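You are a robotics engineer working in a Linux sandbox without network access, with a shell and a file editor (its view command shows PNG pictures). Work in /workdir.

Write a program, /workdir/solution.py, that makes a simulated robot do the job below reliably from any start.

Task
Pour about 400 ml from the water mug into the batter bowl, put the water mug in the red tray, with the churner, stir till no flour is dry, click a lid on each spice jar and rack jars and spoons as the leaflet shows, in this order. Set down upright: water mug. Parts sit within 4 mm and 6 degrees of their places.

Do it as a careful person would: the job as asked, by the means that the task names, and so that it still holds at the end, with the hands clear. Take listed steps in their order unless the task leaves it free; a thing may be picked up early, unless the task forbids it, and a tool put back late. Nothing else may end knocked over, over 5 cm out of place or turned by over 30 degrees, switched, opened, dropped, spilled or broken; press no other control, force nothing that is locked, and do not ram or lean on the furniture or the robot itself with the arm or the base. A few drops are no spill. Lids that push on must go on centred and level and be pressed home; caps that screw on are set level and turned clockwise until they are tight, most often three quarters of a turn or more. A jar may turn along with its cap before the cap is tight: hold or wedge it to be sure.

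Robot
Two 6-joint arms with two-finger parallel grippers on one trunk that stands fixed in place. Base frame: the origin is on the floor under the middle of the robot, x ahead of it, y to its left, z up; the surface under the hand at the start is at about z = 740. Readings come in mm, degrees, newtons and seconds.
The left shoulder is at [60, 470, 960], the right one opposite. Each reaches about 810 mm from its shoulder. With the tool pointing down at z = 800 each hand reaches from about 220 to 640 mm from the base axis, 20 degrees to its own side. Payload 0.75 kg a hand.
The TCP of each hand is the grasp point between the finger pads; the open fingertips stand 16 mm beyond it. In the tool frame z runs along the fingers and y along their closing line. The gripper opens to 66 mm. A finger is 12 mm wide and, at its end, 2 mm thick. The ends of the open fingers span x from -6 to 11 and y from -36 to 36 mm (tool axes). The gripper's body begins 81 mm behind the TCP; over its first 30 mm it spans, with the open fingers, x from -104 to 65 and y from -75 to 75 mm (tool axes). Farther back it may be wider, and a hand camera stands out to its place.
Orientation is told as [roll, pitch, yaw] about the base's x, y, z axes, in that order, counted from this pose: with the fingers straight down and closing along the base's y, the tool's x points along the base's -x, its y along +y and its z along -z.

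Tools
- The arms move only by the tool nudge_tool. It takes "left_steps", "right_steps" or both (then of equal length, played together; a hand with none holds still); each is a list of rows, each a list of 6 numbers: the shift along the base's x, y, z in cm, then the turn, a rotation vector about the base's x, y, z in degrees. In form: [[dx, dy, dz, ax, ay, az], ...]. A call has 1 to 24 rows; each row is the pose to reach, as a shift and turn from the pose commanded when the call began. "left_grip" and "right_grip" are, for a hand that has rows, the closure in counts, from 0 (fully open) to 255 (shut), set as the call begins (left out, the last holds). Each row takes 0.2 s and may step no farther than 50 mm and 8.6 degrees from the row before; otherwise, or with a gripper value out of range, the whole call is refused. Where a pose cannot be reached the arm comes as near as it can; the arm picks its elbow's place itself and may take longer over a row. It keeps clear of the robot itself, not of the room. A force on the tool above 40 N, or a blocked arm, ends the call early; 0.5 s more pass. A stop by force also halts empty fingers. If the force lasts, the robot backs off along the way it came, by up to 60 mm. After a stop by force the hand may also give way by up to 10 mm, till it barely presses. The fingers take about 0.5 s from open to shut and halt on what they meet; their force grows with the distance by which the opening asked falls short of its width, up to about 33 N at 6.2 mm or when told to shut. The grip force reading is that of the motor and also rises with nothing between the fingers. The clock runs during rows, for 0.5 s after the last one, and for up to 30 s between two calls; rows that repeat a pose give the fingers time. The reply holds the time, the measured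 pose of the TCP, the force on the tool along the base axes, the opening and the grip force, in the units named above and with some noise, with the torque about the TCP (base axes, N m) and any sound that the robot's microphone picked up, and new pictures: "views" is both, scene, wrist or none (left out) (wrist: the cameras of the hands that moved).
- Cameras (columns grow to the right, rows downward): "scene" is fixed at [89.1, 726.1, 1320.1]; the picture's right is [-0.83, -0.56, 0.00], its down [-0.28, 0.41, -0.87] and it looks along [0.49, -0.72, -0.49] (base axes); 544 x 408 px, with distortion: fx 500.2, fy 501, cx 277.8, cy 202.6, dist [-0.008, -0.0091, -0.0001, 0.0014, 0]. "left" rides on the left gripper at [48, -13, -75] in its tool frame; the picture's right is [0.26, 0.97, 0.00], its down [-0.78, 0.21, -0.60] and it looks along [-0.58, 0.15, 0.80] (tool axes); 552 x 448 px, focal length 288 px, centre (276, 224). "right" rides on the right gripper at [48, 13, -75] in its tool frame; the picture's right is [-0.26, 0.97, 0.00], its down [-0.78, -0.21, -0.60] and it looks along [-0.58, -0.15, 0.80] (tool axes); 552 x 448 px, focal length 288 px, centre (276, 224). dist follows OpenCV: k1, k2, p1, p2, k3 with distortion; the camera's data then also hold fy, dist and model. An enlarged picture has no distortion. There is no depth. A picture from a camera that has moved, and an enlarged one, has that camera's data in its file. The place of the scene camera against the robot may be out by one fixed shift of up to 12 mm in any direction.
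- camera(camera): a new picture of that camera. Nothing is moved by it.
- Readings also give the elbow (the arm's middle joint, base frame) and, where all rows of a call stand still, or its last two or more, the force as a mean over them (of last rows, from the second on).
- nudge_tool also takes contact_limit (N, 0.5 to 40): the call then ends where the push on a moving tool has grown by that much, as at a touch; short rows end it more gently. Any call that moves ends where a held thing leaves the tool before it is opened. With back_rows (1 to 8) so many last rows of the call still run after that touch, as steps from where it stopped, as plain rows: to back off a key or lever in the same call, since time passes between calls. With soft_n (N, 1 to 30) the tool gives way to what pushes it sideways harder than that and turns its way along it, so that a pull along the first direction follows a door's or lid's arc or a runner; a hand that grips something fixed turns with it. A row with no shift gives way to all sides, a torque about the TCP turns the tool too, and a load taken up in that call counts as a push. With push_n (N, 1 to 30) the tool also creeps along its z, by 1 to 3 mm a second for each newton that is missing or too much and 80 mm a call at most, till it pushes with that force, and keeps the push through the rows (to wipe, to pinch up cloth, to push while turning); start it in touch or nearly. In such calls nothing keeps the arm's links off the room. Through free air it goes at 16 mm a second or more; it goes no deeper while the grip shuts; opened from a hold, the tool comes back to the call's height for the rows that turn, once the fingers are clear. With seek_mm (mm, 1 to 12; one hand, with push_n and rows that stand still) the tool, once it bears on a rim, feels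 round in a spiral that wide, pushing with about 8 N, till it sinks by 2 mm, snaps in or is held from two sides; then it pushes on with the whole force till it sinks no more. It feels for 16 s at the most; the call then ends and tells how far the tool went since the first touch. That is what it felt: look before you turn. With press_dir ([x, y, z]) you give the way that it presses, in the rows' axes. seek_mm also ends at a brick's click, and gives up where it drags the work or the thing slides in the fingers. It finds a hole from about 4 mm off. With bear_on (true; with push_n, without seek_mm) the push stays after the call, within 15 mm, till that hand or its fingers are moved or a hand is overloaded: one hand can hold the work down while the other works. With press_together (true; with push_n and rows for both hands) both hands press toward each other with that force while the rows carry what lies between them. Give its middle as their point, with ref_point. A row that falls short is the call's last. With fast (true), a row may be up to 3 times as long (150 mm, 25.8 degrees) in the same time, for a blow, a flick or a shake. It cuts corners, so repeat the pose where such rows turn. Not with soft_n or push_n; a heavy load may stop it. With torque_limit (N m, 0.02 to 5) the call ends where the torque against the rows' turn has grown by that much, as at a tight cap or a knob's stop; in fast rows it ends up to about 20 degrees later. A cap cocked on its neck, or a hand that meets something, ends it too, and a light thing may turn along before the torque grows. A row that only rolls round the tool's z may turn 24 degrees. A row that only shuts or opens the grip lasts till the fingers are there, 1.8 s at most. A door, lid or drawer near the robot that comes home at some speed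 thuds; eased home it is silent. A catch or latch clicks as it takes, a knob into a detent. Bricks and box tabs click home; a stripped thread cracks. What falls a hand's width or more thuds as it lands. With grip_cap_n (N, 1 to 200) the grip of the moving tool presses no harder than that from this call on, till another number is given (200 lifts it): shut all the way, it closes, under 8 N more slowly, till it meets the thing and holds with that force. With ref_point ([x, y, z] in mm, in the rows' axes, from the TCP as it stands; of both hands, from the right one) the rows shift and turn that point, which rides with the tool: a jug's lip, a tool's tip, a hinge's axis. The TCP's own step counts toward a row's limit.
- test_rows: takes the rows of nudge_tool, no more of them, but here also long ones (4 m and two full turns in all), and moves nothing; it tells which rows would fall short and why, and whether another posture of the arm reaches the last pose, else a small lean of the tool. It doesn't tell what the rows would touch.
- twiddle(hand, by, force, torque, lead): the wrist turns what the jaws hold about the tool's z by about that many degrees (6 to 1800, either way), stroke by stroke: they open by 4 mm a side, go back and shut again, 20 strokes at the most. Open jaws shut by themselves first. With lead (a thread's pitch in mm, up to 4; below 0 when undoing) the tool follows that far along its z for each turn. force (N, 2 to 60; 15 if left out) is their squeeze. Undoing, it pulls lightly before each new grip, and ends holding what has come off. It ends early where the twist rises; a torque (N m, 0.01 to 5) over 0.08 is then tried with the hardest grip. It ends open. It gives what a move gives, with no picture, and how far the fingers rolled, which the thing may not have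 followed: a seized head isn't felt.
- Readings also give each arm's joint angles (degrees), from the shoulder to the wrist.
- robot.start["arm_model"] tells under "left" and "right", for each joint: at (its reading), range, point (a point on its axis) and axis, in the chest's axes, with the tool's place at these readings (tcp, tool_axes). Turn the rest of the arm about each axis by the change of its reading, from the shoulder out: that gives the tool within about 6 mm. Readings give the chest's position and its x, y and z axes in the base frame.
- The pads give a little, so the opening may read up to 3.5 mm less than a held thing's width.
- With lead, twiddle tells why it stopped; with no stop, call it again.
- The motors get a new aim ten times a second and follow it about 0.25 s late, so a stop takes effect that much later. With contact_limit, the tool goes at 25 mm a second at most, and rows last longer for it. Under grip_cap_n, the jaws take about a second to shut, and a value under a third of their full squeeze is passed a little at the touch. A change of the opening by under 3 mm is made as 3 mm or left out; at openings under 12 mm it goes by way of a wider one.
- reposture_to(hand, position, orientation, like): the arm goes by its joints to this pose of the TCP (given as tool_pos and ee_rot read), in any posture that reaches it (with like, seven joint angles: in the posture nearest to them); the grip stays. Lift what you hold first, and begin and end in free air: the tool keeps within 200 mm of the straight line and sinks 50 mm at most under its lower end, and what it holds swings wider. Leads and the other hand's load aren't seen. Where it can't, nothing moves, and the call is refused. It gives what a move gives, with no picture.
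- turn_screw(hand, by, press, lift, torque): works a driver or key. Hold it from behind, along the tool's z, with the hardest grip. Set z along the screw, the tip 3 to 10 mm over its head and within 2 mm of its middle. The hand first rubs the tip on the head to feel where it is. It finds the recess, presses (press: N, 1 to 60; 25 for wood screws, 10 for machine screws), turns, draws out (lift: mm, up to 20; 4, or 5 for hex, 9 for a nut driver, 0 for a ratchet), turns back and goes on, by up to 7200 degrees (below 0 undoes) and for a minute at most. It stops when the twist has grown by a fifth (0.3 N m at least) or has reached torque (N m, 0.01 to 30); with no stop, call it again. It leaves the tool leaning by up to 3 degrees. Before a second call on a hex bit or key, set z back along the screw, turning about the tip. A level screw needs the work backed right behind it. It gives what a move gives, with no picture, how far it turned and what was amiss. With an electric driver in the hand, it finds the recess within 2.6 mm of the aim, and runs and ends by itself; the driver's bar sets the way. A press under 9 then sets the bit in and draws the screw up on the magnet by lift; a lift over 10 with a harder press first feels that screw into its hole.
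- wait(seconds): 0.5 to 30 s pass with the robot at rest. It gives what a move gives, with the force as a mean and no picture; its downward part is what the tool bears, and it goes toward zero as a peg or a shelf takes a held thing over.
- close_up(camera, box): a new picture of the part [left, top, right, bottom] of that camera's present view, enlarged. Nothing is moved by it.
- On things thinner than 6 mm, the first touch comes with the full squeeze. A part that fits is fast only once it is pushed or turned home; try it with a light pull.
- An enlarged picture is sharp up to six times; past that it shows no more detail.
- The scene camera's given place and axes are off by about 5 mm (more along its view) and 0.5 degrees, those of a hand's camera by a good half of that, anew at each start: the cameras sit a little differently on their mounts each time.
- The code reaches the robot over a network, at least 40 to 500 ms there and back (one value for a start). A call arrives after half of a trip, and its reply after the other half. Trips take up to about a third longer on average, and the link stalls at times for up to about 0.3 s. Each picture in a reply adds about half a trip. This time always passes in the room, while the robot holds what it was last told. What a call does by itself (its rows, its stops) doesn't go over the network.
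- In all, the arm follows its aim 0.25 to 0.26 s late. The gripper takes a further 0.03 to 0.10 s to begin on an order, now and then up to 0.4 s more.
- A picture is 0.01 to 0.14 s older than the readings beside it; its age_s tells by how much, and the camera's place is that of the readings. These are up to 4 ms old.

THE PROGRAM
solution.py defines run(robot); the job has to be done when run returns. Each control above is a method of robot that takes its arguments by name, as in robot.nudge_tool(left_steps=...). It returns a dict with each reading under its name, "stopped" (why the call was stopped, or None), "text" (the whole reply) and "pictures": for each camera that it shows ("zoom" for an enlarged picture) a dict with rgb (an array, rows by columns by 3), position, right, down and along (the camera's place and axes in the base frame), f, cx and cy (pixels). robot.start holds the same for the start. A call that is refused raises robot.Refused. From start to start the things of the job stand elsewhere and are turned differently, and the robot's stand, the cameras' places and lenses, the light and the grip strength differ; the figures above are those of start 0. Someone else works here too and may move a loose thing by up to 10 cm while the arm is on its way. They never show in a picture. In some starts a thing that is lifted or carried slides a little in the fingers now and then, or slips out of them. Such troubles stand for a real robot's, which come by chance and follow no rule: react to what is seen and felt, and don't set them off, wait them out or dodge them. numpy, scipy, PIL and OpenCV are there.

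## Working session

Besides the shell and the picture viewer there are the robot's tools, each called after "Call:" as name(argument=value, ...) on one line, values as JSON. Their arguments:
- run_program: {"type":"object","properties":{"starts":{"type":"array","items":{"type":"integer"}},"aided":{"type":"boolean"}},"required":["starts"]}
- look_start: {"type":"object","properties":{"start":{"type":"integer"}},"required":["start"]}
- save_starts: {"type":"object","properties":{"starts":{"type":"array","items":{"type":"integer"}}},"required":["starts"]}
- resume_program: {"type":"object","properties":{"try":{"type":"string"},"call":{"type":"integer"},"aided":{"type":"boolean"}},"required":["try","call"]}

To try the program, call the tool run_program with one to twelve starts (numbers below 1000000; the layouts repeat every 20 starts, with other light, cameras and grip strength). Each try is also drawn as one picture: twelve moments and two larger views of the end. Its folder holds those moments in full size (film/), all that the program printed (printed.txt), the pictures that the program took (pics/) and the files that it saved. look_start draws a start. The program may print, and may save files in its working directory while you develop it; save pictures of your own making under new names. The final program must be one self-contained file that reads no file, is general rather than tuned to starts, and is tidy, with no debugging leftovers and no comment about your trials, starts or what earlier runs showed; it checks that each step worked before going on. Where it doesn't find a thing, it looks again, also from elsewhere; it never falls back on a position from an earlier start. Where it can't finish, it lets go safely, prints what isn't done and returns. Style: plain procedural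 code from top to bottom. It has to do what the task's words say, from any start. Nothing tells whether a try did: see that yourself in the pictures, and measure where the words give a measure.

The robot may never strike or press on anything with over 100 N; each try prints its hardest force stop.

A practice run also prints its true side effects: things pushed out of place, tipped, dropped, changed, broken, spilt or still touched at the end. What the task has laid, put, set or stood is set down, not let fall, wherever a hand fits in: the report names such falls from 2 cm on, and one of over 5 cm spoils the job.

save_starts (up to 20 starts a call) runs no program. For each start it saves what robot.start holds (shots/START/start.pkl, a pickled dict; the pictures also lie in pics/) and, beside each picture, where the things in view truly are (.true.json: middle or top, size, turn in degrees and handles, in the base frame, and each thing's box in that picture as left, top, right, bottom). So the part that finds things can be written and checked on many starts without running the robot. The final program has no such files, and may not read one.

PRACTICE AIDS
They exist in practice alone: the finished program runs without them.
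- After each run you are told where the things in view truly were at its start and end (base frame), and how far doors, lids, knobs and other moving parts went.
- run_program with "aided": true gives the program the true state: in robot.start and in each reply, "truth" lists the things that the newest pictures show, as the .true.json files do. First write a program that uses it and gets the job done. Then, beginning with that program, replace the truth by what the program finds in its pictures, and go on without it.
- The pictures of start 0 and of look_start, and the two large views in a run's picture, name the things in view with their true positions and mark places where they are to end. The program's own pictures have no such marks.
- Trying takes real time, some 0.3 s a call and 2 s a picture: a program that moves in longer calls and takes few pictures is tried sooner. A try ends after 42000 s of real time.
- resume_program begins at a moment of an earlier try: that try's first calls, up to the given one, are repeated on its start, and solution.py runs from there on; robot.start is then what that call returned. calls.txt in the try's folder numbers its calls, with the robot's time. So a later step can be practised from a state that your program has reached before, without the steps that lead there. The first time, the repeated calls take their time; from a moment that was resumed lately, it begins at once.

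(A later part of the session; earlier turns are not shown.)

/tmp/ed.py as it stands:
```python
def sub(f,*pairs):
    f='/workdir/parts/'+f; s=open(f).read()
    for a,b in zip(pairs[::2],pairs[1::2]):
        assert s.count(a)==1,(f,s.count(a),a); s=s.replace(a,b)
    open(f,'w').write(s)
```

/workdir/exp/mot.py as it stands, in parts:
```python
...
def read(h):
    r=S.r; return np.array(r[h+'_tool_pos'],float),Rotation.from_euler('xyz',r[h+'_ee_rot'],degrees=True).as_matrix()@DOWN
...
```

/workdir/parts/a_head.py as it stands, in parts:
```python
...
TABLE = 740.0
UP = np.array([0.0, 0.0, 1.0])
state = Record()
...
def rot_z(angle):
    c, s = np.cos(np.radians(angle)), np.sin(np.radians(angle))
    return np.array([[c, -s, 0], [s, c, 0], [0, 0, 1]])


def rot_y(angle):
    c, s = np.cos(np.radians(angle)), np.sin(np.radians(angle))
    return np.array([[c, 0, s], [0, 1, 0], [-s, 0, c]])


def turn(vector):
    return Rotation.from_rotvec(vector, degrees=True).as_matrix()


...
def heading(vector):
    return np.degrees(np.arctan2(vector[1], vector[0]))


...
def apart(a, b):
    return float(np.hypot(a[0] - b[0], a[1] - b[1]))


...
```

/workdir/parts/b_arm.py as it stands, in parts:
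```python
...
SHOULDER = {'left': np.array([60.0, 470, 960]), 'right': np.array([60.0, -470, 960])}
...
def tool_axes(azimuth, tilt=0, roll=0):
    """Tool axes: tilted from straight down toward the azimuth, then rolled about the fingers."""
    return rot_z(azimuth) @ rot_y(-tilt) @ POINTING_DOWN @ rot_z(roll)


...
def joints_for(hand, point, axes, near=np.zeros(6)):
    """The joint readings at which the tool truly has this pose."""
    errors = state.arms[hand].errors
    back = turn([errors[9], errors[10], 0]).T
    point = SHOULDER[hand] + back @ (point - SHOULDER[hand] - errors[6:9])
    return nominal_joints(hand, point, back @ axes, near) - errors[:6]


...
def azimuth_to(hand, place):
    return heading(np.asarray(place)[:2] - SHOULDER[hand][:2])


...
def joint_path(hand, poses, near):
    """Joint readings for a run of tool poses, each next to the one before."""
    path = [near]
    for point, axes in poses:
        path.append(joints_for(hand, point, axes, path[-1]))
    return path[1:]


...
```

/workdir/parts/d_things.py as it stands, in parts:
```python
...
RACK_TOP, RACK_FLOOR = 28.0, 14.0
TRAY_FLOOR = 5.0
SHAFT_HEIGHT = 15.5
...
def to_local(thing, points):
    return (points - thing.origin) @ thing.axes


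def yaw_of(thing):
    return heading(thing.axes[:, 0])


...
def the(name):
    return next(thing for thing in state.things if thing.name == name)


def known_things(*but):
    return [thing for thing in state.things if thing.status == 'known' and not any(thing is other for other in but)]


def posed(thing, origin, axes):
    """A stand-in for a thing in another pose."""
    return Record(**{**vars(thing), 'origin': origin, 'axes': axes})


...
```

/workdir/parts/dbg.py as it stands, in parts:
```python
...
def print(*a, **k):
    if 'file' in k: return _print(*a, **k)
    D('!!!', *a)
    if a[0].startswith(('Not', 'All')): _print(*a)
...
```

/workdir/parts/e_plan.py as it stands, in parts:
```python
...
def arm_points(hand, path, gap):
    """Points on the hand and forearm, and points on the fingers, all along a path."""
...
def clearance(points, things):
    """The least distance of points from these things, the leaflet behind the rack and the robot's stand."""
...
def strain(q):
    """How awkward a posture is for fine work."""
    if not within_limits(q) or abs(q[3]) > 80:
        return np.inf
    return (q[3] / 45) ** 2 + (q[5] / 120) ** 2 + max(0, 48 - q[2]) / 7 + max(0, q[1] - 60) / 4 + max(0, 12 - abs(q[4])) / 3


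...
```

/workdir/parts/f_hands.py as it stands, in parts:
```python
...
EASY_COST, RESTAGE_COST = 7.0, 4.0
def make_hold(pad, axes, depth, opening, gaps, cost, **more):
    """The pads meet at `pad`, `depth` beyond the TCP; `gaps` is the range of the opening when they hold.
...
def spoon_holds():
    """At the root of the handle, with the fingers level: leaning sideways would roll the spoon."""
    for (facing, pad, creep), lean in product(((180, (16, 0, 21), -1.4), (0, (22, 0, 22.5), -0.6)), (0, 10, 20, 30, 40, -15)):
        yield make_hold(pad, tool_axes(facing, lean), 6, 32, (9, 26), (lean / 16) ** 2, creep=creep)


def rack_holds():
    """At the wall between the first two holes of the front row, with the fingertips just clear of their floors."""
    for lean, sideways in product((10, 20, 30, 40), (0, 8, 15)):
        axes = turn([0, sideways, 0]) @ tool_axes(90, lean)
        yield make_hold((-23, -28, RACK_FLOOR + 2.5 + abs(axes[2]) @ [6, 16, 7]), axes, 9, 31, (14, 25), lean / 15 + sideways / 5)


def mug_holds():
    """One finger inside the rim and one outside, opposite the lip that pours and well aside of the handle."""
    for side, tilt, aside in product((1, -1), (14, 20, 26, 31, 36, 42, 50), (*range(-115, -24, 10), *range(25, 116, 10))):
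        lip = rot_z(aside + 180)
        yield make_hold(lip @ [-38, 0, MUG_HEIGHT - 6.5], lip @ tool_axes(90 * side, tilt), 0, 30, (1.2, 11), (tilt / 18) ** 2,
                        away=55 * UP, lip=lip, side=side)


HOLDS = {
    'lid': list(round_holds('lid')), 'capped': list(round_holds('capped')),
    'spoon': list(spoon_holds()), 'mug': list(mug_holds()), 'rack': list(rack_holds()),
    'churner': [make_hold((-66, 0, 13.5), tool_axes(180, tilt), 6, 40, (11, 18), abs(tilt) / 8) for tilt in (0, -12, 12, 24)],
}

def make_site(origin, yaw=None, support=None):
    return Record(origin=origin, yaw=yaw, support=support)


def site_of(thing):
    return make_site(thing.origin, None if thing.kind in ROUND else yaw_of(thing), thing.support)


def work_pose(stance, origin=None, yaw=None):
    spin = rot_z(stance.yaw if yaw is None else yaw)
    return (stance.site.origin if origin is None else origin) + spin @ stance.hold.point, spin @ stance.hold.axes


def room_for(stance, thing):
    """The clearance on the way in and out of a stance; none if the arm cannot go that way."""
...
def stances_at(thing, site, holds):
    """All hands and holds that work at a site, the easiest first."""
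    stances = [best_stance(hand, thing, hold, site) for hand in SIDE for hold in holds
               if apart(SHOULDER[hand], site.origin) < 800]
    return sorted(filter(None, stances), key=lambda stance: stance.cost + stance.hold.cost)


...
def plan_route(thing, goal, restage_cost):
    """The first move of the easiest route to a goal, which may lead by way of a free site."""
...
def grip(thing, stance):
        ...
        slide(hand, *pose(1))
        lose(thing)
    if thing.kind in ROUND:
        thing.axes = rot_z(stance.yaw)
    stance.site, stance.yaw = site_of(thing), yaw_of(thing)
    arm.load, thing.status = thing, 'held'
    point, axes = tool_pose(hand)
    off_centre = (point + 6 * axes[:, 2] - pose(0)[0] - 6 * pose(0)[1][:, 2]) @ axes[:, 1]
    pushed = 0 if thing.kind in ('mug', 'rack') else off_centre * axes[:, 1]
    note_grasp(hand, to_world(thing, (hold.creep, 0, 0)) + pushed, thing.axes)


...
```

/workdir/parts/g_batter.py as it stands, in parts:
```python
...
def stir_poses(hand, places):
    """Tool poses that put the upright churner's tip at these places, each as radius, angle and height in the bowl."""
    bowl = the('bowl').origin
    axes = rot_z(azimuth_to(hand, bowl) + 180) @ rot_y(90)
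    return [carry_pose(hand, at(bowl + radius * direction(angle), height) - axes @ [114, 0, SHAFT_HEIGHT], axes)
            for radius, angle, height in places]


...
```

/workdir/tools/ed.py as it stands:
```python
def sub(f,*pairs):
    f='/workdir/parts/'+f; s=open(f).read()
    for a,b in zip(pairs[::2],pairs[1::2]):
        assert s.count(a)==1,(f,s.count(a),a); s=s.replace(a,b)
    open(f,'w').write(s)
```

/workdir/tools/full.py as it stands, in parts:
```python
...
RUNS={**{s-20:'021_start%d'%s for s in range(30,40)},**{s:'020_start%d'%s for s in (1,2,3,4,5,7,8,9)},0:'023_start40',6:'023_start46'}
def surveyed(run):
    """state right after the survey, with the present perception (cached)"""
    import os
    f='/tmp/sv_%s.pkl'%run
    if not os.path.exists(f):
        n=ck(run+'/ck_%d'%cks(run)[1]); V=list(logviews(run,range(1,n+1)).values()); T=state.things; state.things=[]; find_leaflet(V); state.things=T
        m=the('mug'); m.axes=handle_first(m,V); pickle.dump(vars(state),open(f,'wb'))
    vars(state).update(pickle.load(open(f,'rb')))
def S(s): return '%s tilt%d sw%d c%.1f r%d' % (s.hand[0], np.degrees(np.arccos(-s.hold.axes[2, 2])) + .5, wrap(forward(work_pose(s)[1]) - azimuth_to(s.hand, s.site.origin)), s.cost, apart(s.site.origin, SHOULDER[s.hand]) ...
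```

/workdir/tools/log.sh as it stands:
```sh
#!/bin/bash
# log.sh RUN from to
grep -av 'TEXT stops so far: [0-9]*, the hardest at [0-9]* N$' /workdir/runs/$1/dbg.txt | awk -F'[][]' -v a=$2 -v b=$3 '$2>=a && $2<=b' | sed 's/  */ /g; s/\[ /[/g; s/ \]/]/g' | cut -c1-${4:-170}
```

```bash
cd /workdir && cat > /tmp/c.py <<'E'
exec(open('/workdir/tools/full.py').read())
np.set_printoptions(precision=0)
for L in (1,17,18,4,2):
    surveyed(RUNS[L]); ch,bowl,mug,tray=the('churner'),the('bowl'),the('mug'),the('tray')
    mug.origin=tray.origin+5*UP
    print(L,'churner',ch.origin[:2],yaw_of(ch),'bowl',bowl.origin[:2],'tray',tray.origin[:2],'r',apart(ch.origin,SHOULDER['left']),'az',azimuth_to('left',ch.origin))
    print('  near',[(t.name,to_local(ch,t.origin)[:2]) for t in known_things(ch) if apart(t.origin,ch.origin)<200])
    for hold in HOLDS['churner']:
        s=Record(hand='left',hold=hold,site=site_of(ch),yaw=yaw_of(ch)); q=joints_for('left',*work_pose(s))
        point,axes=work_pose(s); there=posed(ch,s.site.origin,rot_z(s.yaw))
        path=[joints_for('left',point+sh,axes) for sh in [t*there.axes@hold.away for t in (1,.6,.3,.12,0)]]
        b,f=arm_points('left',path,40)
        print('  ',q,'strain %.1f room %.1f'%(strain(q),room_for(s,ch)),'body %.0f fing %.0f'%(clearance(b,known_things(ch)),clearance(f,known_things(ch))), 'fz %.1f'%(f[:,2].min()-TABLE))
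E
python /tmp/c.py
```

```text
1 churner [449. 107.] 92.63292922847393 bowl [580.  60.] tray [624. 245.] r 532.0804362464291 az -43.04070655840163
  near [('bowl', array([ -53., -129.])), ('chilli', array([-64., 159.])), ('lid 3', array([-198.,   -3.]))]
   [ 49.  62.  46.  -4.  71. -38.] strain 0.8 room -9.3 body 14 fing -9 fz 3.5
   [ 51.  79.  11. -11.  98. -36.] strain inf room 0.0 body 10 fing -6 fz 2.5
   [ 46.  54.  63.   6.  54. -46.] strain 0.2 room -9.7 body 10 fing -10 fz 2.5
   [ 43.  50.  74.  22.  41. -61.] strain 0.5 room -9.0 body -3 fing -9 fz 1.9
17 churner [448. 138.] 89.75858901001538 bowl [588.  98.] tray [687. 291.] r 510.9183549945544 az -40.54457595021447
  near [('bowl', array([ -40., -139.])), ('chilli', array([-40.,  95.])), ('coriander', array([-191.,  -48.])), ('lid 4', array([115., -85.]))]
   [ 45.  55.  59.   0.  68. -45.] strain 0.1 room -1.7 body 19 fing -2 fz 3.5
   [ 48.  65.  41.  -8.  85. -41.] strain 2.3 room -0.1 body 14 fing -0 fz 2.5
   [ 42.  50.  71.  12.  54. -55.] strain 0.3 room -3.8 body 10 fing -4 fz 2.5
   [ 39.  47.  80.  30.  43. -73.] strain 0.8 room -2.7 body -3 fing -2 fz 1.9
18 churner [448. 151.] 93.80591816093153 bowl [592. 100.] tray [656. 315.] r 502.22494019829685 az -39.440783423306044
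  near [('bowl', array([ -60., -141.])), ('chilli', array([-135.,  118.]))]
   [ 45.  55.  60.  -2.  68. -45.] strain 0.1 room 0.5 body 20 fing 0 fz 3.5
   [ 47.  64.  41.  -9.  87. -41.] strain 2.2 room -0.2 body 10 fing -0 fz 2.5
   [ 42.  49.  73.   9.  53. -55.] strain 0.2 room 0.8 body 10 fing 1 fz 2.5
   [ 38.  46.  82.  27.  42. -72.] strain 0.7 room -1.0 body -1 fing -0 fz 1.9
4 churner [409. 143.] 89.96694183681427 bowl [558. 105.] tray [675. 323.] r 478.903582289232 az -43.14252681768453
  near [('bowl', array([ -37., -148.])), ('lid 3', array([-154.,   -8.])), ('lid 5', array([-76., 102.]))]
   [ 49.  50.  71.  -2.  61. -40.] strain 0.1 room 4.2 body 20 fing 4 fz 3.5
   [ 51.  57.  57.  -9.  78. -35.] strain 0.1 room 7.2 body 15 fing 7 fz 2.5
   [ 45.  45.  82.  10.  47. -51.] strain 0.2 room 4.5 body 10 fing 5 fz 2.5
   [ 42.  42.  91.  30.  37. -71.] strain 0.8 room -2.7 body -3 fing 6 fz 1.9
2 churner [460. 106.] 89.09889382845428 bowl [632.  58.] tray [650. 253.] r 540.7725544930208 az -42.370139325646925
  near [('bowl', array([ -45., -174.])), ('turmeric', array([-127.,   61.])), ('chilli', array([37., 89.])), ('coriander', array([ 86., -62.]))]
   [ 46.  66.  38.   2.  78. -43.] strain 2.9 room 20.7 body 21 fing 24 fz 3.5
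   [ 49.  79.  11.  -6. 100. -41.] strain inf room 0.0 body 27 fing 20 fz 2.6
   [ 43.  57.  57.  12.  61. -51.] strain 0.2 room 15.7 body 16 fing 31 fz 2.5
   [ 40.  53.  68.  27.  48. -65.] strain 0.7 room 12.3 body 12 fing 31 fz 1.9
```

```bash
cd /workdir && cat parts/c_view.py | sed -n 1,110p; grep -n "gap\|grip\|pick" exp/e13.py | head -20
```

```text
# ---------------------------------------------------------------- pictures

# Colours as log(R/G), log(B/G) and log(G), each less the table's, then the spread in brightness.
COLOURS = {
    'turmeric': (0.47, -1.13, -0.1, 0.5), 'chilli': (1.1, -0.13, -0.93, 0.5), 'mustard': (0.35, 0.05, -1.1, 0.45),
    'salt': (0.17, 0.15, 0.28, 0.2), 'cumin': (0.37, -0.23, -0.48, 0.35), 'coriander': (0.07, -0.45, -0.27, 0.4),
    'steel': (0.19, 0.11, -0.1, 0.7), 'china': (0.19, 0.16, 0.0, 0.5), 'teak': (0.59, -0.45, -0.75, 0.7),
    'mug': (0.19, 0.10, -0.8, 0.5), 'flour': (0.22, -0.04, 0.22, 0.3), 'wood': (0.54, -0.31, -0.45, 0.6),
    'rim': (0.19, 0.11, -0.3, 1.3), 'red': (1.28, -0.17, -1.1, 0.5), 'table': (0.0, 0.0, -0.1, 0.9),
}
GLINT = (0.19, 0.12, 0.3)
SPICES = ('turmeric', 'chilli', 'mustard', 'salt', 'cumin', 'coriander')
SEARCH_AREA = np.array([[180.0, -740.0], [850.0, 620.0]])
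FINGER = np.array([[x, y, z] for z, half, inner, outer in ((16, 6, 0, 2), (-25, 13, 0, 18), (-62, 24, 1, 32))
                   for x in (-half, half) for y in (inner, outer)], float)


def camera_pose(view, errors=None):
    """Place and axes of a hand camera, its mounting error included."""
    arm = state.arms[view.hand]
    errors = arm.errors if errors is None else errors
    point, axes = tool_pose(view.hand, view.q, errors)
    return point + axes @ (arm.mount[0] + errors[11:14]), axes @ arm.mount[1] @ turn(errors[14:17])


def project(view, points):
    seen = (points - view.place) @ view.axes
    return seen[..., :2] / np.maximum(seen[..., 2:], 1) * view.f + view.centre


def back_project(view, pixels, height):
    rays = np.c_[(pixels - view.centre) / view.f, np.ones(len(pixels))] @ view.axes.T
    return view.place + rays * ((TABLE + height - view.place[2]) / np.minimum(rays[:, 2], -0.05))[:, None]


def sample(image, pixels):
    grid = np.clip(pixels - 0.5, -10, 5000).astype(np.float32).reshape(len(pixels), -1, 2)
    values = cv2.remap(image, grid, None, cv2.INTER_LINEAR, borderMode=cv2.BORDER_CONSTANT)
    return values.reshape(pixels.shape[:-1] + image.shape[2:])


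def hide(view, points, margin):
    """Leave the outline of these points out of a view's usable part."""
    hull = cv2.convexHull(np.clip(project(view, points), -5000, 5000).astype(np.int32))
    cv2.fillConvexPoly(view.free, hull, 0)
    cv2.polylines(view.free, [hull], True, 0, 2 * margin)


def finger_points(gap, side):
    return (FINGER + [0, gap / 2, 0]) * [1, side, 1]


def blank_view(hand, q, lens):
    """A hand camera's view without its picture; `free` marks the pixels that fingers and load leave."""
    arm = state.arms[hand]
    view = Record(hand=hand, q=q, f=lens['f'], centre=np.array([lens['cx'], lens['cy']]), sightings=[])
    view.place, view.axes = camera_pose(view)
    view.free = np.pad(np.ones(np.array(lens['rgb'].shape[:2]) - 6, np.float32), 3)
    point, axes = tool_pose(hand, q)
    for side in (-1, 1):
        hide(view, point + finger_points(arm.gap, side) @ axes.T, 10)
    view.past_fingers = view.free.copy()
    for part in BULK[arm.load.kind] if arm.load else ():
        hide(view, point + to_world(arm.grasp, part_points(*part)) @ axes.T, 8)
    return view


def shows(view, points):
    return (sample(view.free, project(view, points)) > 0.99) & ((points - view.place) @ view.axes[:, 2] > 30)


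def make_view(hand, picture):
    arm = state.arms[hand]
    axes = camera_axes(picture) @ arm.mount[1].T
    view = blank_view(hand, nominal_joints(hand, picture['position'] - axes @ arm.mount[0], axes, arm.q), picture)
    view.rgb = cv2.GaussianBlur(picture['rgb'].astype(np.float32), (0, 0), 0.6)
    logs = np.log(view.rgb + 4)
    view.colour = np.dstack([logs[..., 0] - logs[..., 1], logs[..., 2] - logs[..., 1], logs[..., 1]])
    spots = project(view, table_grid(8))
    seen = sample(view.colour, spots)[sample(view.free, spots) > 0.99]
    green = seen[(seen[:, 0] < -0.07) & (seen[:, 1] < -0.04) & (seen[:, 1] > -0.45) & (seen[:, 2] > 3.9)]
    if len(green) > 40:
        arm.table_colour = np.median(green, axis=0)
    view.colour -= arm.table_colour
    view.colour[view.rgb.min(2) > 225] = GLINT
    return view


def table_grid(step):
    return np.stack(np.meshgrid(*[np.arange(a, b, step) for a, b in SEARCH_AREA.T], [TABLE], indexing='ij'), -1)[:, :, 0]


def likeness(colours, name):
    """How well colours match a named one, from 0 to 1."""
    a, b, brightness, spread = COLOURS[name]
    tolerance = 0.06 + 0.25 * np.hypot(a, b)
    return np.exp(-((colours[..., 0] - a) ** 2 + (colours[..., 1] - b) ** 2) / tolerance ** 2
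                  - ((colours[..., 2] - brightness) / spread) ** 2 / 2).astype(np.float32)


# ------------------------------------------------------------- calibration

# Joint offsets, base shift, base tilt, camera shift and camera turn.
ERROR_SPREAD = np.array([0.7, 0.7, 0.7, 2, 2, 3, 6, 6, 6, 0.3, 0.3, 2, 2, 2, 0.3, 0.3, 0.3])


def camera_slopes(view):
    """How the camera shifts and turns (radians) with each of its arm's errors."""
    def change(errors):
4:    axes = tool_axes(yaw_of(c) + 180); set_gap(h, 40)
8:    D('gap', set_gap(h, 0)); take_up(h, c); slide(h, p + 40 * UP, axes); t = true_thing('churner'); D(t); take_view(h)
14:    state.arms['right'].gap = set_gap('right', 66); r = 'right'
19:        t = true_thing('churner'); D(k, t and (t['tilt'], t['foot_top_z'], t['centre']), arm.gap); zoom(r, take_view(r), b.origin + 45 * UP, 100)
```

```bash
cd /workdir && python - <<'E'
exec(open('tools/ed.py').read())
sub('f_hands.py',
"""def mug_holds():""",
'''def churner_holds():
    """Near the end of the shaft. As that is round, the fingers may lean away from a neighbour."""
    for tilt, aside in product((0, -12, 12, 24), (0, 8, -8, 15, -15)):
        yield make_hold((-66, 0, SHAFT_HEIGHT), turn([aside, 0, 0]) @ tool_axes(180, tilt), 4 + abs(aside) / 4.3, 28, (11, 18),
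                        (abs(tilt) + abs(aside)) / 8)


def mug_holds():''',
"""    'spoon': list(spoon_holds()), 'mug': list(mug_holds()), 'rack': list(rack_holds()),
    'churner': [make_hold((-66, 0, 13.5), tool_axes(180, tilt), 6, 40, (11, 18), abs(tilt) / 8) for tilt in (0, -12, 12, 24)],
""",
"""    'spoon': list(spoon_holds()), 'churner': list(churner_holds()), 'mug': list(mug_holds()),
""",
'''def rack_holds():
    """At the wall between the first two holes of the front row, with the fingertips just clear of their floors."""
    for lean, sideways in product((10, 20, 30, 40), (0, 8, 15)):
        axes = turn([0, sideways, 0]) @ tool_axes(90, lean)
        yield make_hold((-23, -28, RACK_FLOOR + 2.5 + abs(axes[2]) @ [6, 16, 7]), axes, 9, 31, (14, 25), lean / 15 + sideways / 5)


''','',
"0 if thing.kind in ('mug', 'rack') else","0 if thing.kind == 'mug' else")
sub('g_batter.py',
"""    axes = rot_z(azimuth_to(hand, bowl) + 180) @ rot_y(90)
""",
"""    fingers = rot_y(90) @ state.arms[hand].grasp.axes[2]
    axes = rot_z(azimuth_to(hand, bowl) - heading(fingers)) @ rot_y(90)
""")
E
cat > /tmp/c.py <<'E'
exec(open('/workdir/tools/full.py').read())
np.set_printoptions(precision=0)
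for L in sorted(RUNS):
    surveyed(RUNS[L]); ch,bowl,mug,tray=the('churner'),the('bowl'),the('mug'),the('tray')
    pick,put=plan_route(mug,make_site(tray.origin+TRAY_FLOOR*UP,None,tray),RESTAGE_COST)
    mug.origin=tray.origin+5*UP; mug.axes=rot_z(put.yaw)
    p=stances_at(ch,site_of(ch),HOLDS['churner'])[0]
    arm=state.arms[p.hand]; arm.grasp=Record(origin=-p.hold.axes.T@p.hold.point,axes=p.hold.axes.T); arm.load=ch; ch.status='held'; arm.gap=14
    path=np.array(joint_path(p.hand,stir_poses(p.hand,[(56,a,30) for a in range(0,360,30)]+[(0,0,110)]),np.zeros(6)))
    b,f=arm_points(p.hand,path,14)
    print(L,S(p),'aside %.0f'%np.degrees(np.arcsin(p.hold.axes[1,2])),'room %.1f'%room_for(p,ch),path.min(0),path.max(0),all(map(within_limits,path)),'clear %.0f'%clearance(np.r_[b,f],known_things()))
E
python /tmp/c.py; cat /tmp/j.py; python /tmp/j.py | head -60
```

```text
0 l tilt0 sw-51 c0.1 r517 aside 0 room 25.9 [ 25.  36.  62. -10. -43.  -5.] [ 38.  55.  99.  12. -24.  12.] True clear 64
1 l tilt15 sw-44 c0.2 r532 aside -15 room 12.2 [ 32.  29.  78. -13. -52.  -7.] [ 46.  47. 110.   7. -34.   8.] True clear 37
2 l tilt8 sw-48 c0.1 r540 aside -8 room 22.2 [ 28.  38.  57. -10. -42.  -7.] [ 41.  57.  96.  12. -22.  11.] True clear 27
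3 l tilt0 sw-57 c0.2 r415 aside 0 room 15.8 [ 18.  26.  84. -11. -53.  -3.] [ 32.  44. 114.  10. -34.  11.] True clear 64
4 l tilt0 sw-46 c0.3 r478 aside 0 room 10.2 [ 29.  24.  90. -12. -55.  -6.] [ 44.  41. 119.   9. -36.   8.] True clear 64
5 l tilt0 sw-30 c0.1 r463 aside 0 room 56.5 [ 30.  35.  66. -10. -46. -10.] [ 44.  53. 101.  11. -28.   7.] True clear 64
6 l tilt0 sw-47 c0.1 r490 aside 0 room 18.5 [ 21.  35.  65. -10. -47. -10.] [ 34.  53. 101.  11. -28.   7.] True clear 48
7 l tilt0 sw-39 c0.1 r466 aside 0 room 18.9 [ 27.  29.  78. -11. -51. -11.] [ 41.  47. 110.  10. -33.   4.] True clear 64
8 l tilt0 sw-44 c0.1 r455 aside 0 room 20.6 [ 29.  25.  85. -10. -56.  -7.] [ 43.  43. 115.  10. -37.   7.] True clear 64
9 l tilt0 sw-51 c0.2 r435 aside 0 room 26.0 [ 26.  26.  84.  -7. -53.  -8.] [ 40.  44. 114.  14. -34.   6.] True clear 64
10 l tilt0 sw-30 c0.1 r468 aside 0 room 19.5 [ 33.  27.  83.  -7. -54.  -9.] [ 47.  44. 113.  13. -35.   5.] True clear 64
11 l tilt0 sw-61 c0.2 r395 aside 0 room 42.9 [ 19.  23.  91. -13. -57.  -5.] [ 35.  41. 120.   8. -38.   8.] True clear 52
12 l tilt0 sw-51 c0.2 r439 aside 0 room 19.9 [ 22.  22.  92.  -8. -56.  -8.] [ 38.  40. 121.  12. -37.   5.] True clear 64
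13 l tilt0 sw-51 c0.2 r494 aside 0 room 21.3 [ 26.  24.  87.  -9. -56.  -9.] [ 41.  42. 117.  12. -37.   4.] True clear 64
14 l tilt0 sw-46 c0.1 r461 aside 0 room 26.1 [ 27.  39.  55. -11. -40. -10.] [ 39.  58.  96.  11. -20.   9.] True clear 64
15 l tilt0 sw-65 c0.2 r424 aside 0 room 21.0 [ 19.  22.  93. -13. -59.  -5.] [ 35.  40. 121.   7. -40.   8.] True clear 64
16 l tilt0 sw-28 c0.1 r493 aside 0 room 22.5 [ 37.  35.  66. -15. -46.  -8.] [ 50.  53. 101.   6. -27.   9.] True clear 64
17 l tilt8 sw-49 c0.1 r510 aside -8 room 13.2 [ 27.  28.  82. -11. -51.  -7.] [ 42.  45. 113.  10. -32.   7.] True clear 64
18 l tilt8 sw-46 c0.1 r502 aside -8 room 15.8 [ 28.  28.  80. -12. -49. -11.] [ 42.  46. 111.   8. -31.   4.] True clear 64
19 l tilt0 sw-53 c0.2 r463 aside 0 room 19.5 [ 27.  26.  83.  -7. -54.  -6.] [ 41.  44. 114.  14. -35.   8.] True clear 64
import pickle,re,sys,glob,numpy as np
for run in sys.argv[1:]:
    st,log=pickle.load(open(f'/workdir/runs/{run}/log.pkl','rb'))
    L=open(f'/workdir/runs/{run}/dbg.txt').read().split('\n')
    for i,l in enumerate(L):
        m=re.match(r'\[(\d+)\] PUT (\w+) r tilt(\d+) sw(-?\d+) c\S+ r(\d+)',l)
        if m and not m[2].startswith(('lid','spoon')) and 'lower 15.0' in L[i+1] and int(m[1])<1000:
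            n=int(m[1]); k=0
            while 'lower 15.0' in L[i+1+k]: k+=1
            g=max(j for j in range(i) if 'GRIP' in L[j]); n0=int(re.match(r'\[(\d+)',L[g])[1])
            tl=[]
            for c in range(n0,n+1):
                r=log[c-1][2]
                if r and r.get('pictures'):
                    t=[t for t in r.get('truth',[]) if m[2] in t['name']]
                    if t and t[0]['foot_top_z'][0]>745: tl.append(t[0].get('tilt'))
            sg=[re.findall(r'match (\S+).*?(\[.*?\]) (\[.*?\])',x)[0] for x in L[g:i] if 'sight '+m[2] in x and 'match' in x][2:]
            off=[x.split('off')[1].split(']')[0] for x in L[g:i] if ' gap ' in x]
            if int(m[3])>=28 or k>1: print(run[-2:],n,m[2][:4],'t',m[3],'sw',m[4],'r',m[5],'tries',k,'true tilt',tl,'off',off[0],' '.join('%s%s%s'%(a,b,c.split()[1] if c.split()[0]!='[' else c.split()[2]) for a,b,c in sg[-2:]))
```

```bash
cd /workdir && python /tmp/j.py $(ls runs | grep 023) | sed 's/  */ /g' | cut -c1-150; for r in 023_start4{0,1,2,4,5,6,7,8,9} 023_start5{1,7}; do grep -a "sight rack" runs/$r/dbg.txt | sed 's/.*match \([0-9.]*\) shown \([0-9.]*\).*/\1\/\2/' | tr '\n' ' ' | cut -c1-200; echo; done
```

```text
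40 445 turm t 49 sw 0 r 741 tries 1 true tilt [14] off [ 1.1 -0.1 -0.7 
40 478 chil t 42 sw 8 r 715 tries 1 true tilt [0, 15, 15] off [ 1.8 0. -1. 0.67[ 2.6 -0. 0.7]-0. 0.60[-0.7 0.3 -0.1]-0.2
40 511 must t 35 sw 16 r 692 tries 1 true tilt [0, 15, 15] off [-0.3 -0.1 -1.4 0.82[ 0.5 -0.7 0.3]-0. 0.82[-0.3 -0.1 0.1]-0.2
40 542 salt t 28 sw 0 r 682 tries 1 true tilt [0, 14, 14] off [ 2.1 -0.2 0. 1.00[ 1.6 -0.4 0.1]-0. 0.65[ 1. 0.1 -0.1]-0.4
41 300 turm t 35 sw 0 r 697 tries 1 true tilt [0, 0, 0] off [-1.6 -0. 0.1 0.88[ 1.3 -0.1 -0.1]0. 0.69[-0.7 -0.3 -0.6]0.
41 333 chil t 28 sw 8 r 666 tries 1 true tilt [0, 1, 1] off [ 1.1 0.1 -0.3 0.94[ 1.6 0. -0.2]0. 0.65[ 0.6 -0.2 0.4]-0.3
42 431 turm t 49 sw 0 r 728 tries 6 true tilt [28] off [ 1. -0.1 -1. 
42 507 chil t 42 sw 16 r 706 tries 1 true tilt [1, 14, 14] off [ 1.5 -0.3 -0.3 1.00[ 0.6 -0. 0.4]-0. 0.60[ 0.6 0.5 -0.5]-3.
42 541 must t 42 sw 31 r 691 tries 1 true tilt [0, 14, 14] off [-0.6 0.2 0.5 0.87[0.1 0.2 0.2]-0. 0.47[ 3.6 1.8 -0.4]-1.9
42 572 salt t 28 sw 0 r 665 tries 3 true tilt [0, 14, 14] off [ 1.7 0.1 -0.8 0.88[2.1 0.5 0.6]-0. 0.71[ 0.7 -0.1 -0. ]-0.4
42 623 cumi t 35 sw 15 r 642 tries 1 true tilt [0, 13, 13] off [-0.9 -0. 0.9 0.25[ 0.3 0.5 -0.1]0. 0.56[ 1.2 0.7 -0.1]0.
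43 394 turm t 49 sw 0 r 741 tries 11 true tilt [14] off [2.7 0.4 0. 
43 509 turm t 49 sw 0 r 741 tries 11 true tilt [14] off [-0.1 0. -0.2 
43 615 turm t 49 sw 0 r 741 tries 11 true tilt [14] off [ 3.2 0.3 -1.1 
43 737 turm t 49 sw 0 r 741 tries 11 true tilt [14] off [ 0.1 0.1 -1.3 
43 851 turm t 49 sw 0 r 741 tries 11 true tilt [14] off [ 0.4 -0.3 -0.9 
43 979 chil t 49 sw 0 r 704 tries 11 true tilt [28] off [-0.3 0.2 -0.6 
44 366 turm t 49 sw 0 r 728 tries 1 true tilt [14] off [-0. -0.2 0.3 
44 398 chil t 42 sw 7 r 691 tries 11 true tilt [0, 14, 14] off [ 1.2 -0.2 -1.2 0.75[ 1.9 -0.2 0.8]-0. 0.60[ 0. -0.1 -0. ]-0.1
44 532 chil t 42 sw 8 r 692 tries 1 true tilt [1, 28, 28] off [ 0.2 -0.3 -0.3 0.94[1.2 0.2 0.4]-0. 0.38[ 0.3 0.6 -0.6]-2.6
44 563 must t 20 sw 8 r 658 tries 2 true tilt [0, 0, 0] off [ 1.8 -0.3 -1.2 0.82[ 1.5 -0.6 0.1]-0. 0.53[-0.1 0.2 0.8]-2.3
44 601 salt t 28 sw 0 r 676 tries 1 true tilt [0, 14, 14] off [ 1. 0.3 -1.7 0.88[ 2.1 -0.6 -0. ]0. 0.94[-0.8 0. -0.3]0.3
45 308 turm t 49 sw 0 r 719 tries 7 true tilt [28] off [-0.3 -0. -0.6 
45 373 chil t 35 sw 8 r 687 tries 1 true tilt [1, 1, 1] off [ 0.3 -0. 0.4 1.00[1.7 0. 0.2]-0. 0.53[ 0.2 -0.4 0.1]-0.3
45 410 must t 28 sw 15 r 658 tries 1 true tilt [0, 14, 14] off [-0.7 0.2 -0.3 0.76[ 0.4 -0.9 0.4]-0. 0.71[-0.9 -0. 0.2]0.5
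45 438 salt t 28 sw 0 r 663 tries 1 true tilt [0, 14, 14] off [ 1.6 0.2 -1. 0.94[ 1.8 -0.6 0.1]0. 0.94[-0. 0. 0.]-0.2
46 427 turm t 49 sw 0 r 729 tries 2 true tilt [14] off [-0.2 0.4 -0. 
46 468 chil t 42 sw 15 r 703 tries 2 true tilt [14] off [-0.1 0. -1.1 
46 509 must t 28 sw 16 r 682 tries 1 true tilt [0, 14, 14] off [-0.5 -0.3 0.7 0.82[ 0.9 -0. -0.2]0. 0.88[ 0.7 0.2 -0.4]-0.5
46 539 salt t 42 sw 0 r 669 tries 3 true tilt [0, 28, 28] off [0.5 0.1 0.7 0.69[1. 0.7 0.2]0. 0.67[-1.4 0.3 -0.6]-2.6
46 591 salt t 42 sw 0 r 669 tries 2 true tilt [0, 27, 27] off [-0.3 0.1 -0.1 0.69[-0.8 1.4 -0.2]0. 0.64[-0.4 0. -0.2]-2.2
46 661 cori t 42 sw 16 r 617 tries 1 true tilt [0, 28, 28] off [ 0.5 -0.1 0.6 0.65[ 1.2 -0.1 1. ]-0. 0.67[-0.7 0.3 -0.7]-2.9
47 323 turm t 49 sw 0 r 727 tries 1 true tilt [28] off [-1.8 0.5 0.7 
47 354 chil t 35 sw 7 r 693 tries 1 true tilt [0, 14, 14] off [ 1.7 -0. -0.9 0.81[ 1.6 -0.1 -0.2]0. 0.88[-0.7 -0.1 -0.2]0.2
47 386 must t 28 sw 15 r 664 tries 4 true tilt [0, 14, 14] off [-0.3 0.2 -0.3 0.71[ 0. -1.2 0.2]-0. 0.82[-0.2 0.1 -0.4]-0.4
47 435 salt t 28 sw 0 r 671 tries 3 true tilt [0, 14, 14] off [ 1.4 0.1 -0.1 0.71[ 0.4 -0.3 0.1]-0. 0.88[-0.5 -0.4 -0.2]0.6
48 358 turm t 49 sw 0 r 728 tries 4 true tilt [28] off [ 0.3 0.1 -0.7 
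48 415 chil t 35 sw 7 r 693 tries 11 true tilt [1, 0, 0] off [-1.6 0. 0.7 1.00[ 0.9 -0.1 -0. ]0. 0.59[ 0.7 0.1 -0.4]-0.7
48 536 chil t 35 sw 8 r 693 tries 2 true tilt [0, 0, 0] off [-1.6 0.2 -0.8 0.94[ 1.7 -0. 0.2]0. 0.71[0.9 0.2 0.2]-0.9
48 574 must t 42 sw 16 r 663 tries 3 true tilt [0, 13, 13] off [-1.7 -0.2 -0.1 0.27[-2.7 -0.8 -0.1]-0. 0.81[-2.3 0.5 -1.3]-2.3
48 620 salt t 28 sw 0 r 673 tries 1 true tilt [0, 14, 14] off [ 1.1 -0.1 0.2 1.00[ 1.7 -0.3 0.7]-0. 0.82[ 0.1 -0.2 -0.1]-0.2
48 651 cumi t 20 sw 7 r 635 tries 4 true tilt [1, 0, 0] off [ 0.9 -0.1 -0.9 0.88[ 0. -0.5 0.2]-0. 0.69[0.3 0.1 0.4]-0.
49 327 turm t 49 sw 0 r 731 tries 4 true tilt [29] off [1.6 0.5 0.7 
49 381 chil t 49 sw 24 r 697 tries 1 true tilt [28] off [-0.8 0.1 -1. 
49 418 must t 42 sw 15 r 670 tries 1 true tilt [0, 28, 28] off [ 0.8 -0.1 0.3 0.44[2. 0.2 0.2]-0. 0.62[ 0.9 -0.6 1.1]-0.5
49 451 salt t 28 sw 0 r 672 tries 1 true tilt [0, 0, 0] off [ 0.8 0.2 -0.3 0.94[ 1.3 0.5 -0. ]-0. 0.50[-0.1 -0.6 -0.4]-0.2
49 511 cori t 10 sw 16 r 608 tries 2 true tilt [0, 0, 0] off [ 1.1 -0.1 -0.1 1.00[ 1. -0.7 -0.1]0. 0.71[1.2 0.7 0.2]-0.9
51 427 turm t 49 sw 0 r 730 tries 1 true tilt [14] off [-0.1 0. -0.3 
51 461 chil t 42 sw 7 r 695 tries 1 true tilt [1, 14, 14] off [ 0.4 0.2 -0.1 0.88[1. 0.4 0.3]-0. 0.44[2.4 0.2 1.5]-3.8
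51 493 must t 28 sw 15 r 666 tries 1 true tilt [0, 14, 14] off [-1.4 -0. -1.2 0.94[-0.2 -0.8 -0.1]0. 0.76[ 1.3 -0.1 -0.3]-0.5
51 525 salt t 28 sw 0 r 676 tries 1 true tilt [0, 14, 14] off [ 1.8 -0. -1.4 0.88[ 2.5 -0.5 1.1]-0. 0.71[-0.5 0. -0.3]-0.1
57 321 turm t 49 sw 0 r 729 tries 1 true tilt [14] off [-0.6 0.3 -0.1 
57 351 chil t 35 sw 7 r 693 tries 2 true tilt [0, 14, 14] off [1.3 0.1 0.8 1.00[ 1.6 -0.8 -0.7]0. 0.94[ 0. -0. 0.4]0.1
57 391 must t 42 sw 8 r 660 tries 11 true tilt [0, 28, 28] off [ 0.4 -0. 0. 0.75[ 0.4 -1.1 -0. ]0. 0.31[5.9 1. 1.9]-7.6
57 511 must t 42 sw 7 r 660 tries 11 true tilt [0, 28, 28] off [ 2.1 0.1 -1. 0.82[ 3.2 -0.8 0.8]-0. 0.25[3.4 0.6 0.8]-6.4
57 638 must t 42 sw 8 r 660 tries 1 true tilt [0, 28] off [ 1.1 0.3 -0.7 0.82[ 2.7 -1. 0.8]-0.
57 668 salt t 28 sw 0 r 676 tries 1 true tilt [0, 13, 13] off [ 1.9 0.2 -1.3 0.75[ 1.7 -0.9 0.3]-0. 1.00[ 0.7 -0.1 0.5]-0.4
57 698 cumi t 35 sw 0 r 636 tries 3 true tilt [0, 14, 14] off [ 0.7 -0.2 0.9 0.38[ 0.9 -2.2 0.1]0. 0.75[ 0.3 -1. 0.2]0.3
0.93/0.66 0.79/0.57 0.93/0.65 0.89/0.59 1.00/0.53 1.00/0.59 1.00/0.57 0.93/0.47 1.00/0.46 1.00/0.40 1.00/0.39 0.77/0.47 

1.00/0.30 1.00/0.46 1.00/0.51 1.00/0.49 1.00/0.43 1.00/0.41 0.85/0.36 0.74/0.50 

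1.00/0.57 0.89/0.60 1.00/0.55 0.98/0.59 0.97/0.36 0.90/0.54 1.00/0.48 0.97/0.35 0.97/0.43 0.77/0.42 0.84/0.41 0.77/0.47 

0.93/0.64 0.84/0.53 0.95/0.66 0.92/0.52 0.93/0.33 0.97/0.36 0.98/0.50 0.94/0.59 1.00/0.41 1.00/0.42 0.85/0.36 0.61/0.48 

0.90/0.55 0.93/0.45 0.98/0.54 0.96/0.58 0.97/0.42 1.00/0.42 0.87/0.42 0.88/0.36 0.72/0.50 

0.98/0.62 0.86/0.54 0.97/0.66 0.75/0.55 0.94/0.59 1.00/0.27 1.00/0.40 1.00/0.47 1.00/0.47 1.00/0.47 1.00/0.40 0.96/0.53 0.94/0.35 0.91/0.48 

1.00/0.54 0.94/0.34 0.92/0.57 0.98/0.58 1.00/0.41 0.96/0.54 0.77/0.47 0.76/0.53 

0.96/0.59 0.71/0.49 0.98/0.58 0.98/0.55 0.95/0.41 0.88/0.45 0.95/0.48 0.96/0.59 1.00/0.36 1.00/0.42 0.78/0.35 0.57/0.55 0.76/0.45 0.68/0.48 

1.00/0.71 0.82/0.61 0.96/0.73 1.00/0.62 1.00/0.36 1.00/0.58 1.00/0.45 1.00/0.46 0.90/0.54 0.79/0.51 0.76/0.54 

0.93/0.64 0.79/0.57 1.00/0.67 0.79/0.57 0.95/0.65 0.00/0.57 0.98/0.53 0.87/0.33 1.00/0.55 0.98/0.54 1.00/0.40 1.00/0.40 0.83/0.45 0.76/0.49 

0.98/0.53 1.00/0.35 0.98/0.50 1.00/0.49 1.00/0.50 0.98/0.57 1.00/0.43 1.00/0.43 0.40/0.43 0.43/0.61 
```

```bash
cd /workdir && tools/log.sh 023_start45 305 365 130 | grep lower; tools/log.sh 023_start48 355 400 130 | grep lower;  cat runs/023_start4[0124-9]/dbg.txt runs/023_start5[17]/dbg.txt | grep -a "lower 15.0" | sed 's/.*-> *\[//; s/\].*//' | awk '{print int($3+0.5)}' | sort -n | uniq -c | tr '\n' ';'; echo;  cat runs/023_start4[0124-9]/dbg.txt runs/023_start5[17]/dbg.txt | grep -a "lower 11.5" | sed 's/.*-> *\[//; s/\].*//' | awk '{print int($3+0.5)}' | sort -n | uniq -c | tr '\n' ';'
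```

```text
[318] lower 15.0 5.0 [0.1 -0.4 17.6 -0.1 0.4] -> [2.6 0.4 12.7 -0.5 -0.1] [-6.1 -3.4 4.6]
[323] lower 15.0 5.0 [0.4 0.4 20.2 -0.3 -0.3] -> [3.3 -0.6 14.7 -0.7 -0.] [-3.2 -1.3 1.8]
[328] lower 15.0 5.0 [-0.7 0.1 18. 0.2 0.1] -> [3.8 0.2 18.9 -0.8 0.1] [-6. -2.6 2.1]
[331] lower 15.0 5.0 [-0.1 -0.5 19.8 -0. 0.] -> [4.9 -0.4 22.7 -1.1 -0.] [-10.3 -5.6 1.2]
[339] lower 15.0 5.0 [-0.1 1.1 18.5 -0.1 -0.4] -> [4.7 -1.5 14.4 -1.2 0.5] [-7.1 -3.7 3.8]
[345] lower 15.0 5.0 [-0.3 -0.5 19.6 0.1 0.] -> [3.9 -1. 13.2 -0.9 0.1] [-9.8 -5.8 5.4]
[351] lower 15.0 5.0 [0.3 0.7 18.5 -0.3 -0.] -> [1.5 -3.4 8.5 -0.3 0.1] [-8.5 -5.2 2.8]
[354] lower 2.0 -2 [1.5 -3.4 8.5 -0.3 0.1] -> [0.4 -2.9 0.6 -0.4 -0.] [1.2 0.5 2.1]
[366] lower 15.0 5.0 [0.2 -0.1 20.5 -0.1 0.1] -> [4. -0.2 13.5 -0.7 -0.] [-0.2 0.7 2.5]
[372] lower 15.0 5.0 [0.4 0. 17.7 -0. -0.] -> [1.8 0.1 13. -0.7 -0.2] [-8.3 -5.8 6.6]
[379] lower 15.0 5.0 [0.1 -0.2 20.5 0. 0.2] -> [1.9 -1.6 12.6 -0.9 0.2] [-7.8 -5.1 6.6]
[387] lower 15.0 5.0 [-0.2 1. 19.3 0. -0.3] -> [0.3 1. 5.6 -0. 0.2] [-7.4 -5.2 2.1]
[390] lower 2.0 -2 [0.3 1. 5.6 -0. 0.2] -> [0.9 0.1 -1. -0.4 0.3] [-0.3 1.3 2.8]
      1 0;      1 2;      1 3;      2 4;     14 5;     18 6;     13 7;      9 8;      4 9;      7 10;      9 11;     27 12;     27 13;     13 14;      2 15;      1 18;      1 19;      1 23;
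      1 0;     27 1;     19 2;     15 3;      2 4;      1 5;      5 7;      3 8;
```

```bash
cd /workdir && cat runs/023_start4[0124-9]/dbg.txt runs/023_start5[17]/dbg.txt | grep -a "lower -1.5" | sed 's/.*-> *\[//; s/\].*//' | awk '{print int($3+10.5)-10}' | sort -n | uniq -c | tr '\n' ';'; echo; cat runs/023_start4[0124-9]/dbg.txt runs/023_start5[17]/dbg.txt | grep -a "lower 2.0" | sed 's/.*-> *\[//; s/\].*//' | awk '{print int($3+10.5)-10}' | sort -n | uniq -c | tr '\n' ';'; echo; cat runs/023_start4[0124-9]/dbg.txt runs/023_start5[17]/dbg.txt | grep -a -A2 "lower 11.5.*-> *\[ *[-0-9.]* *[-0-9.]* *[78]\." | sed 's/  */ /g' | cut -c1-120 | head -30
```

```text
      1 -1;     32 0;     30 1;      2 2;      1 7;
      9 -1;     28 0;     17 1;      5 2;      5 3;      1 4;      1 5;      2 9;      1 10;      1 11;
[232] lower 11.5 1.5 [-0.6 -0.3 16.4 0.1 -0.2] -> [ 2.2 -1.3 8. -0.7 0.2] [-3.3 0.5 6.8]
[238] lower 11.5 1.5 [-0.1 0.2 15.5 0.1 -0. ] -> [ 2.7 1.2 7.4 -0.5 -0. ] [ 0.6 -0.7 5.4]
[247] lower 11.5 1.5 [-0.7 -0.1 13. 0.2 0.2] -> [ 2.2 1. 7.5 -0.6 -0.2] [-4.4 0.9 6.4]
[253] lower 11.5 1.5 [ 0.5 0.6 16.1 -0.2 -0. ] -> [ 1.7 -0.6 7.4 -0.6 0.2] [ 0.1 -0.1 6.3]
[260] lower 11.5 1.5 [ 0. -0.9 17.1 -0.3 0.2] -> [ 3. 0.5 7.5 -0.9 -0.1] [-7.1 -0.3 6.2]
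[266] lower 11.5 1.5 [-0.5 -0.1 16.9 0.2 0.2] -> [ 1.7 0.1 7.2 -0.6 -0.3] [-1.9 0. 4.4]
[273] lower 11.5 1.5 [-0.4 0.2 14.8 0.1 -0.1] -> [ 2.7 -0.2 7.3 -0.6 0. ] [-3.1 0.4 8. ]
[278] lower 11.5 1.5 [ 0. 0.5 16.6 0.1 0.1] -> [ 2.8 -0.1 6.9 -0.6 -0.2] [0.4 0.6 7.4]
[279] lower -1.5 -2 [ 2.8 -0.1 6.9 -0.6 -0.2] -> [ 3.6 -0.1 6.8 -0.8 0.1] [-3.8 0.5 10.2]
```

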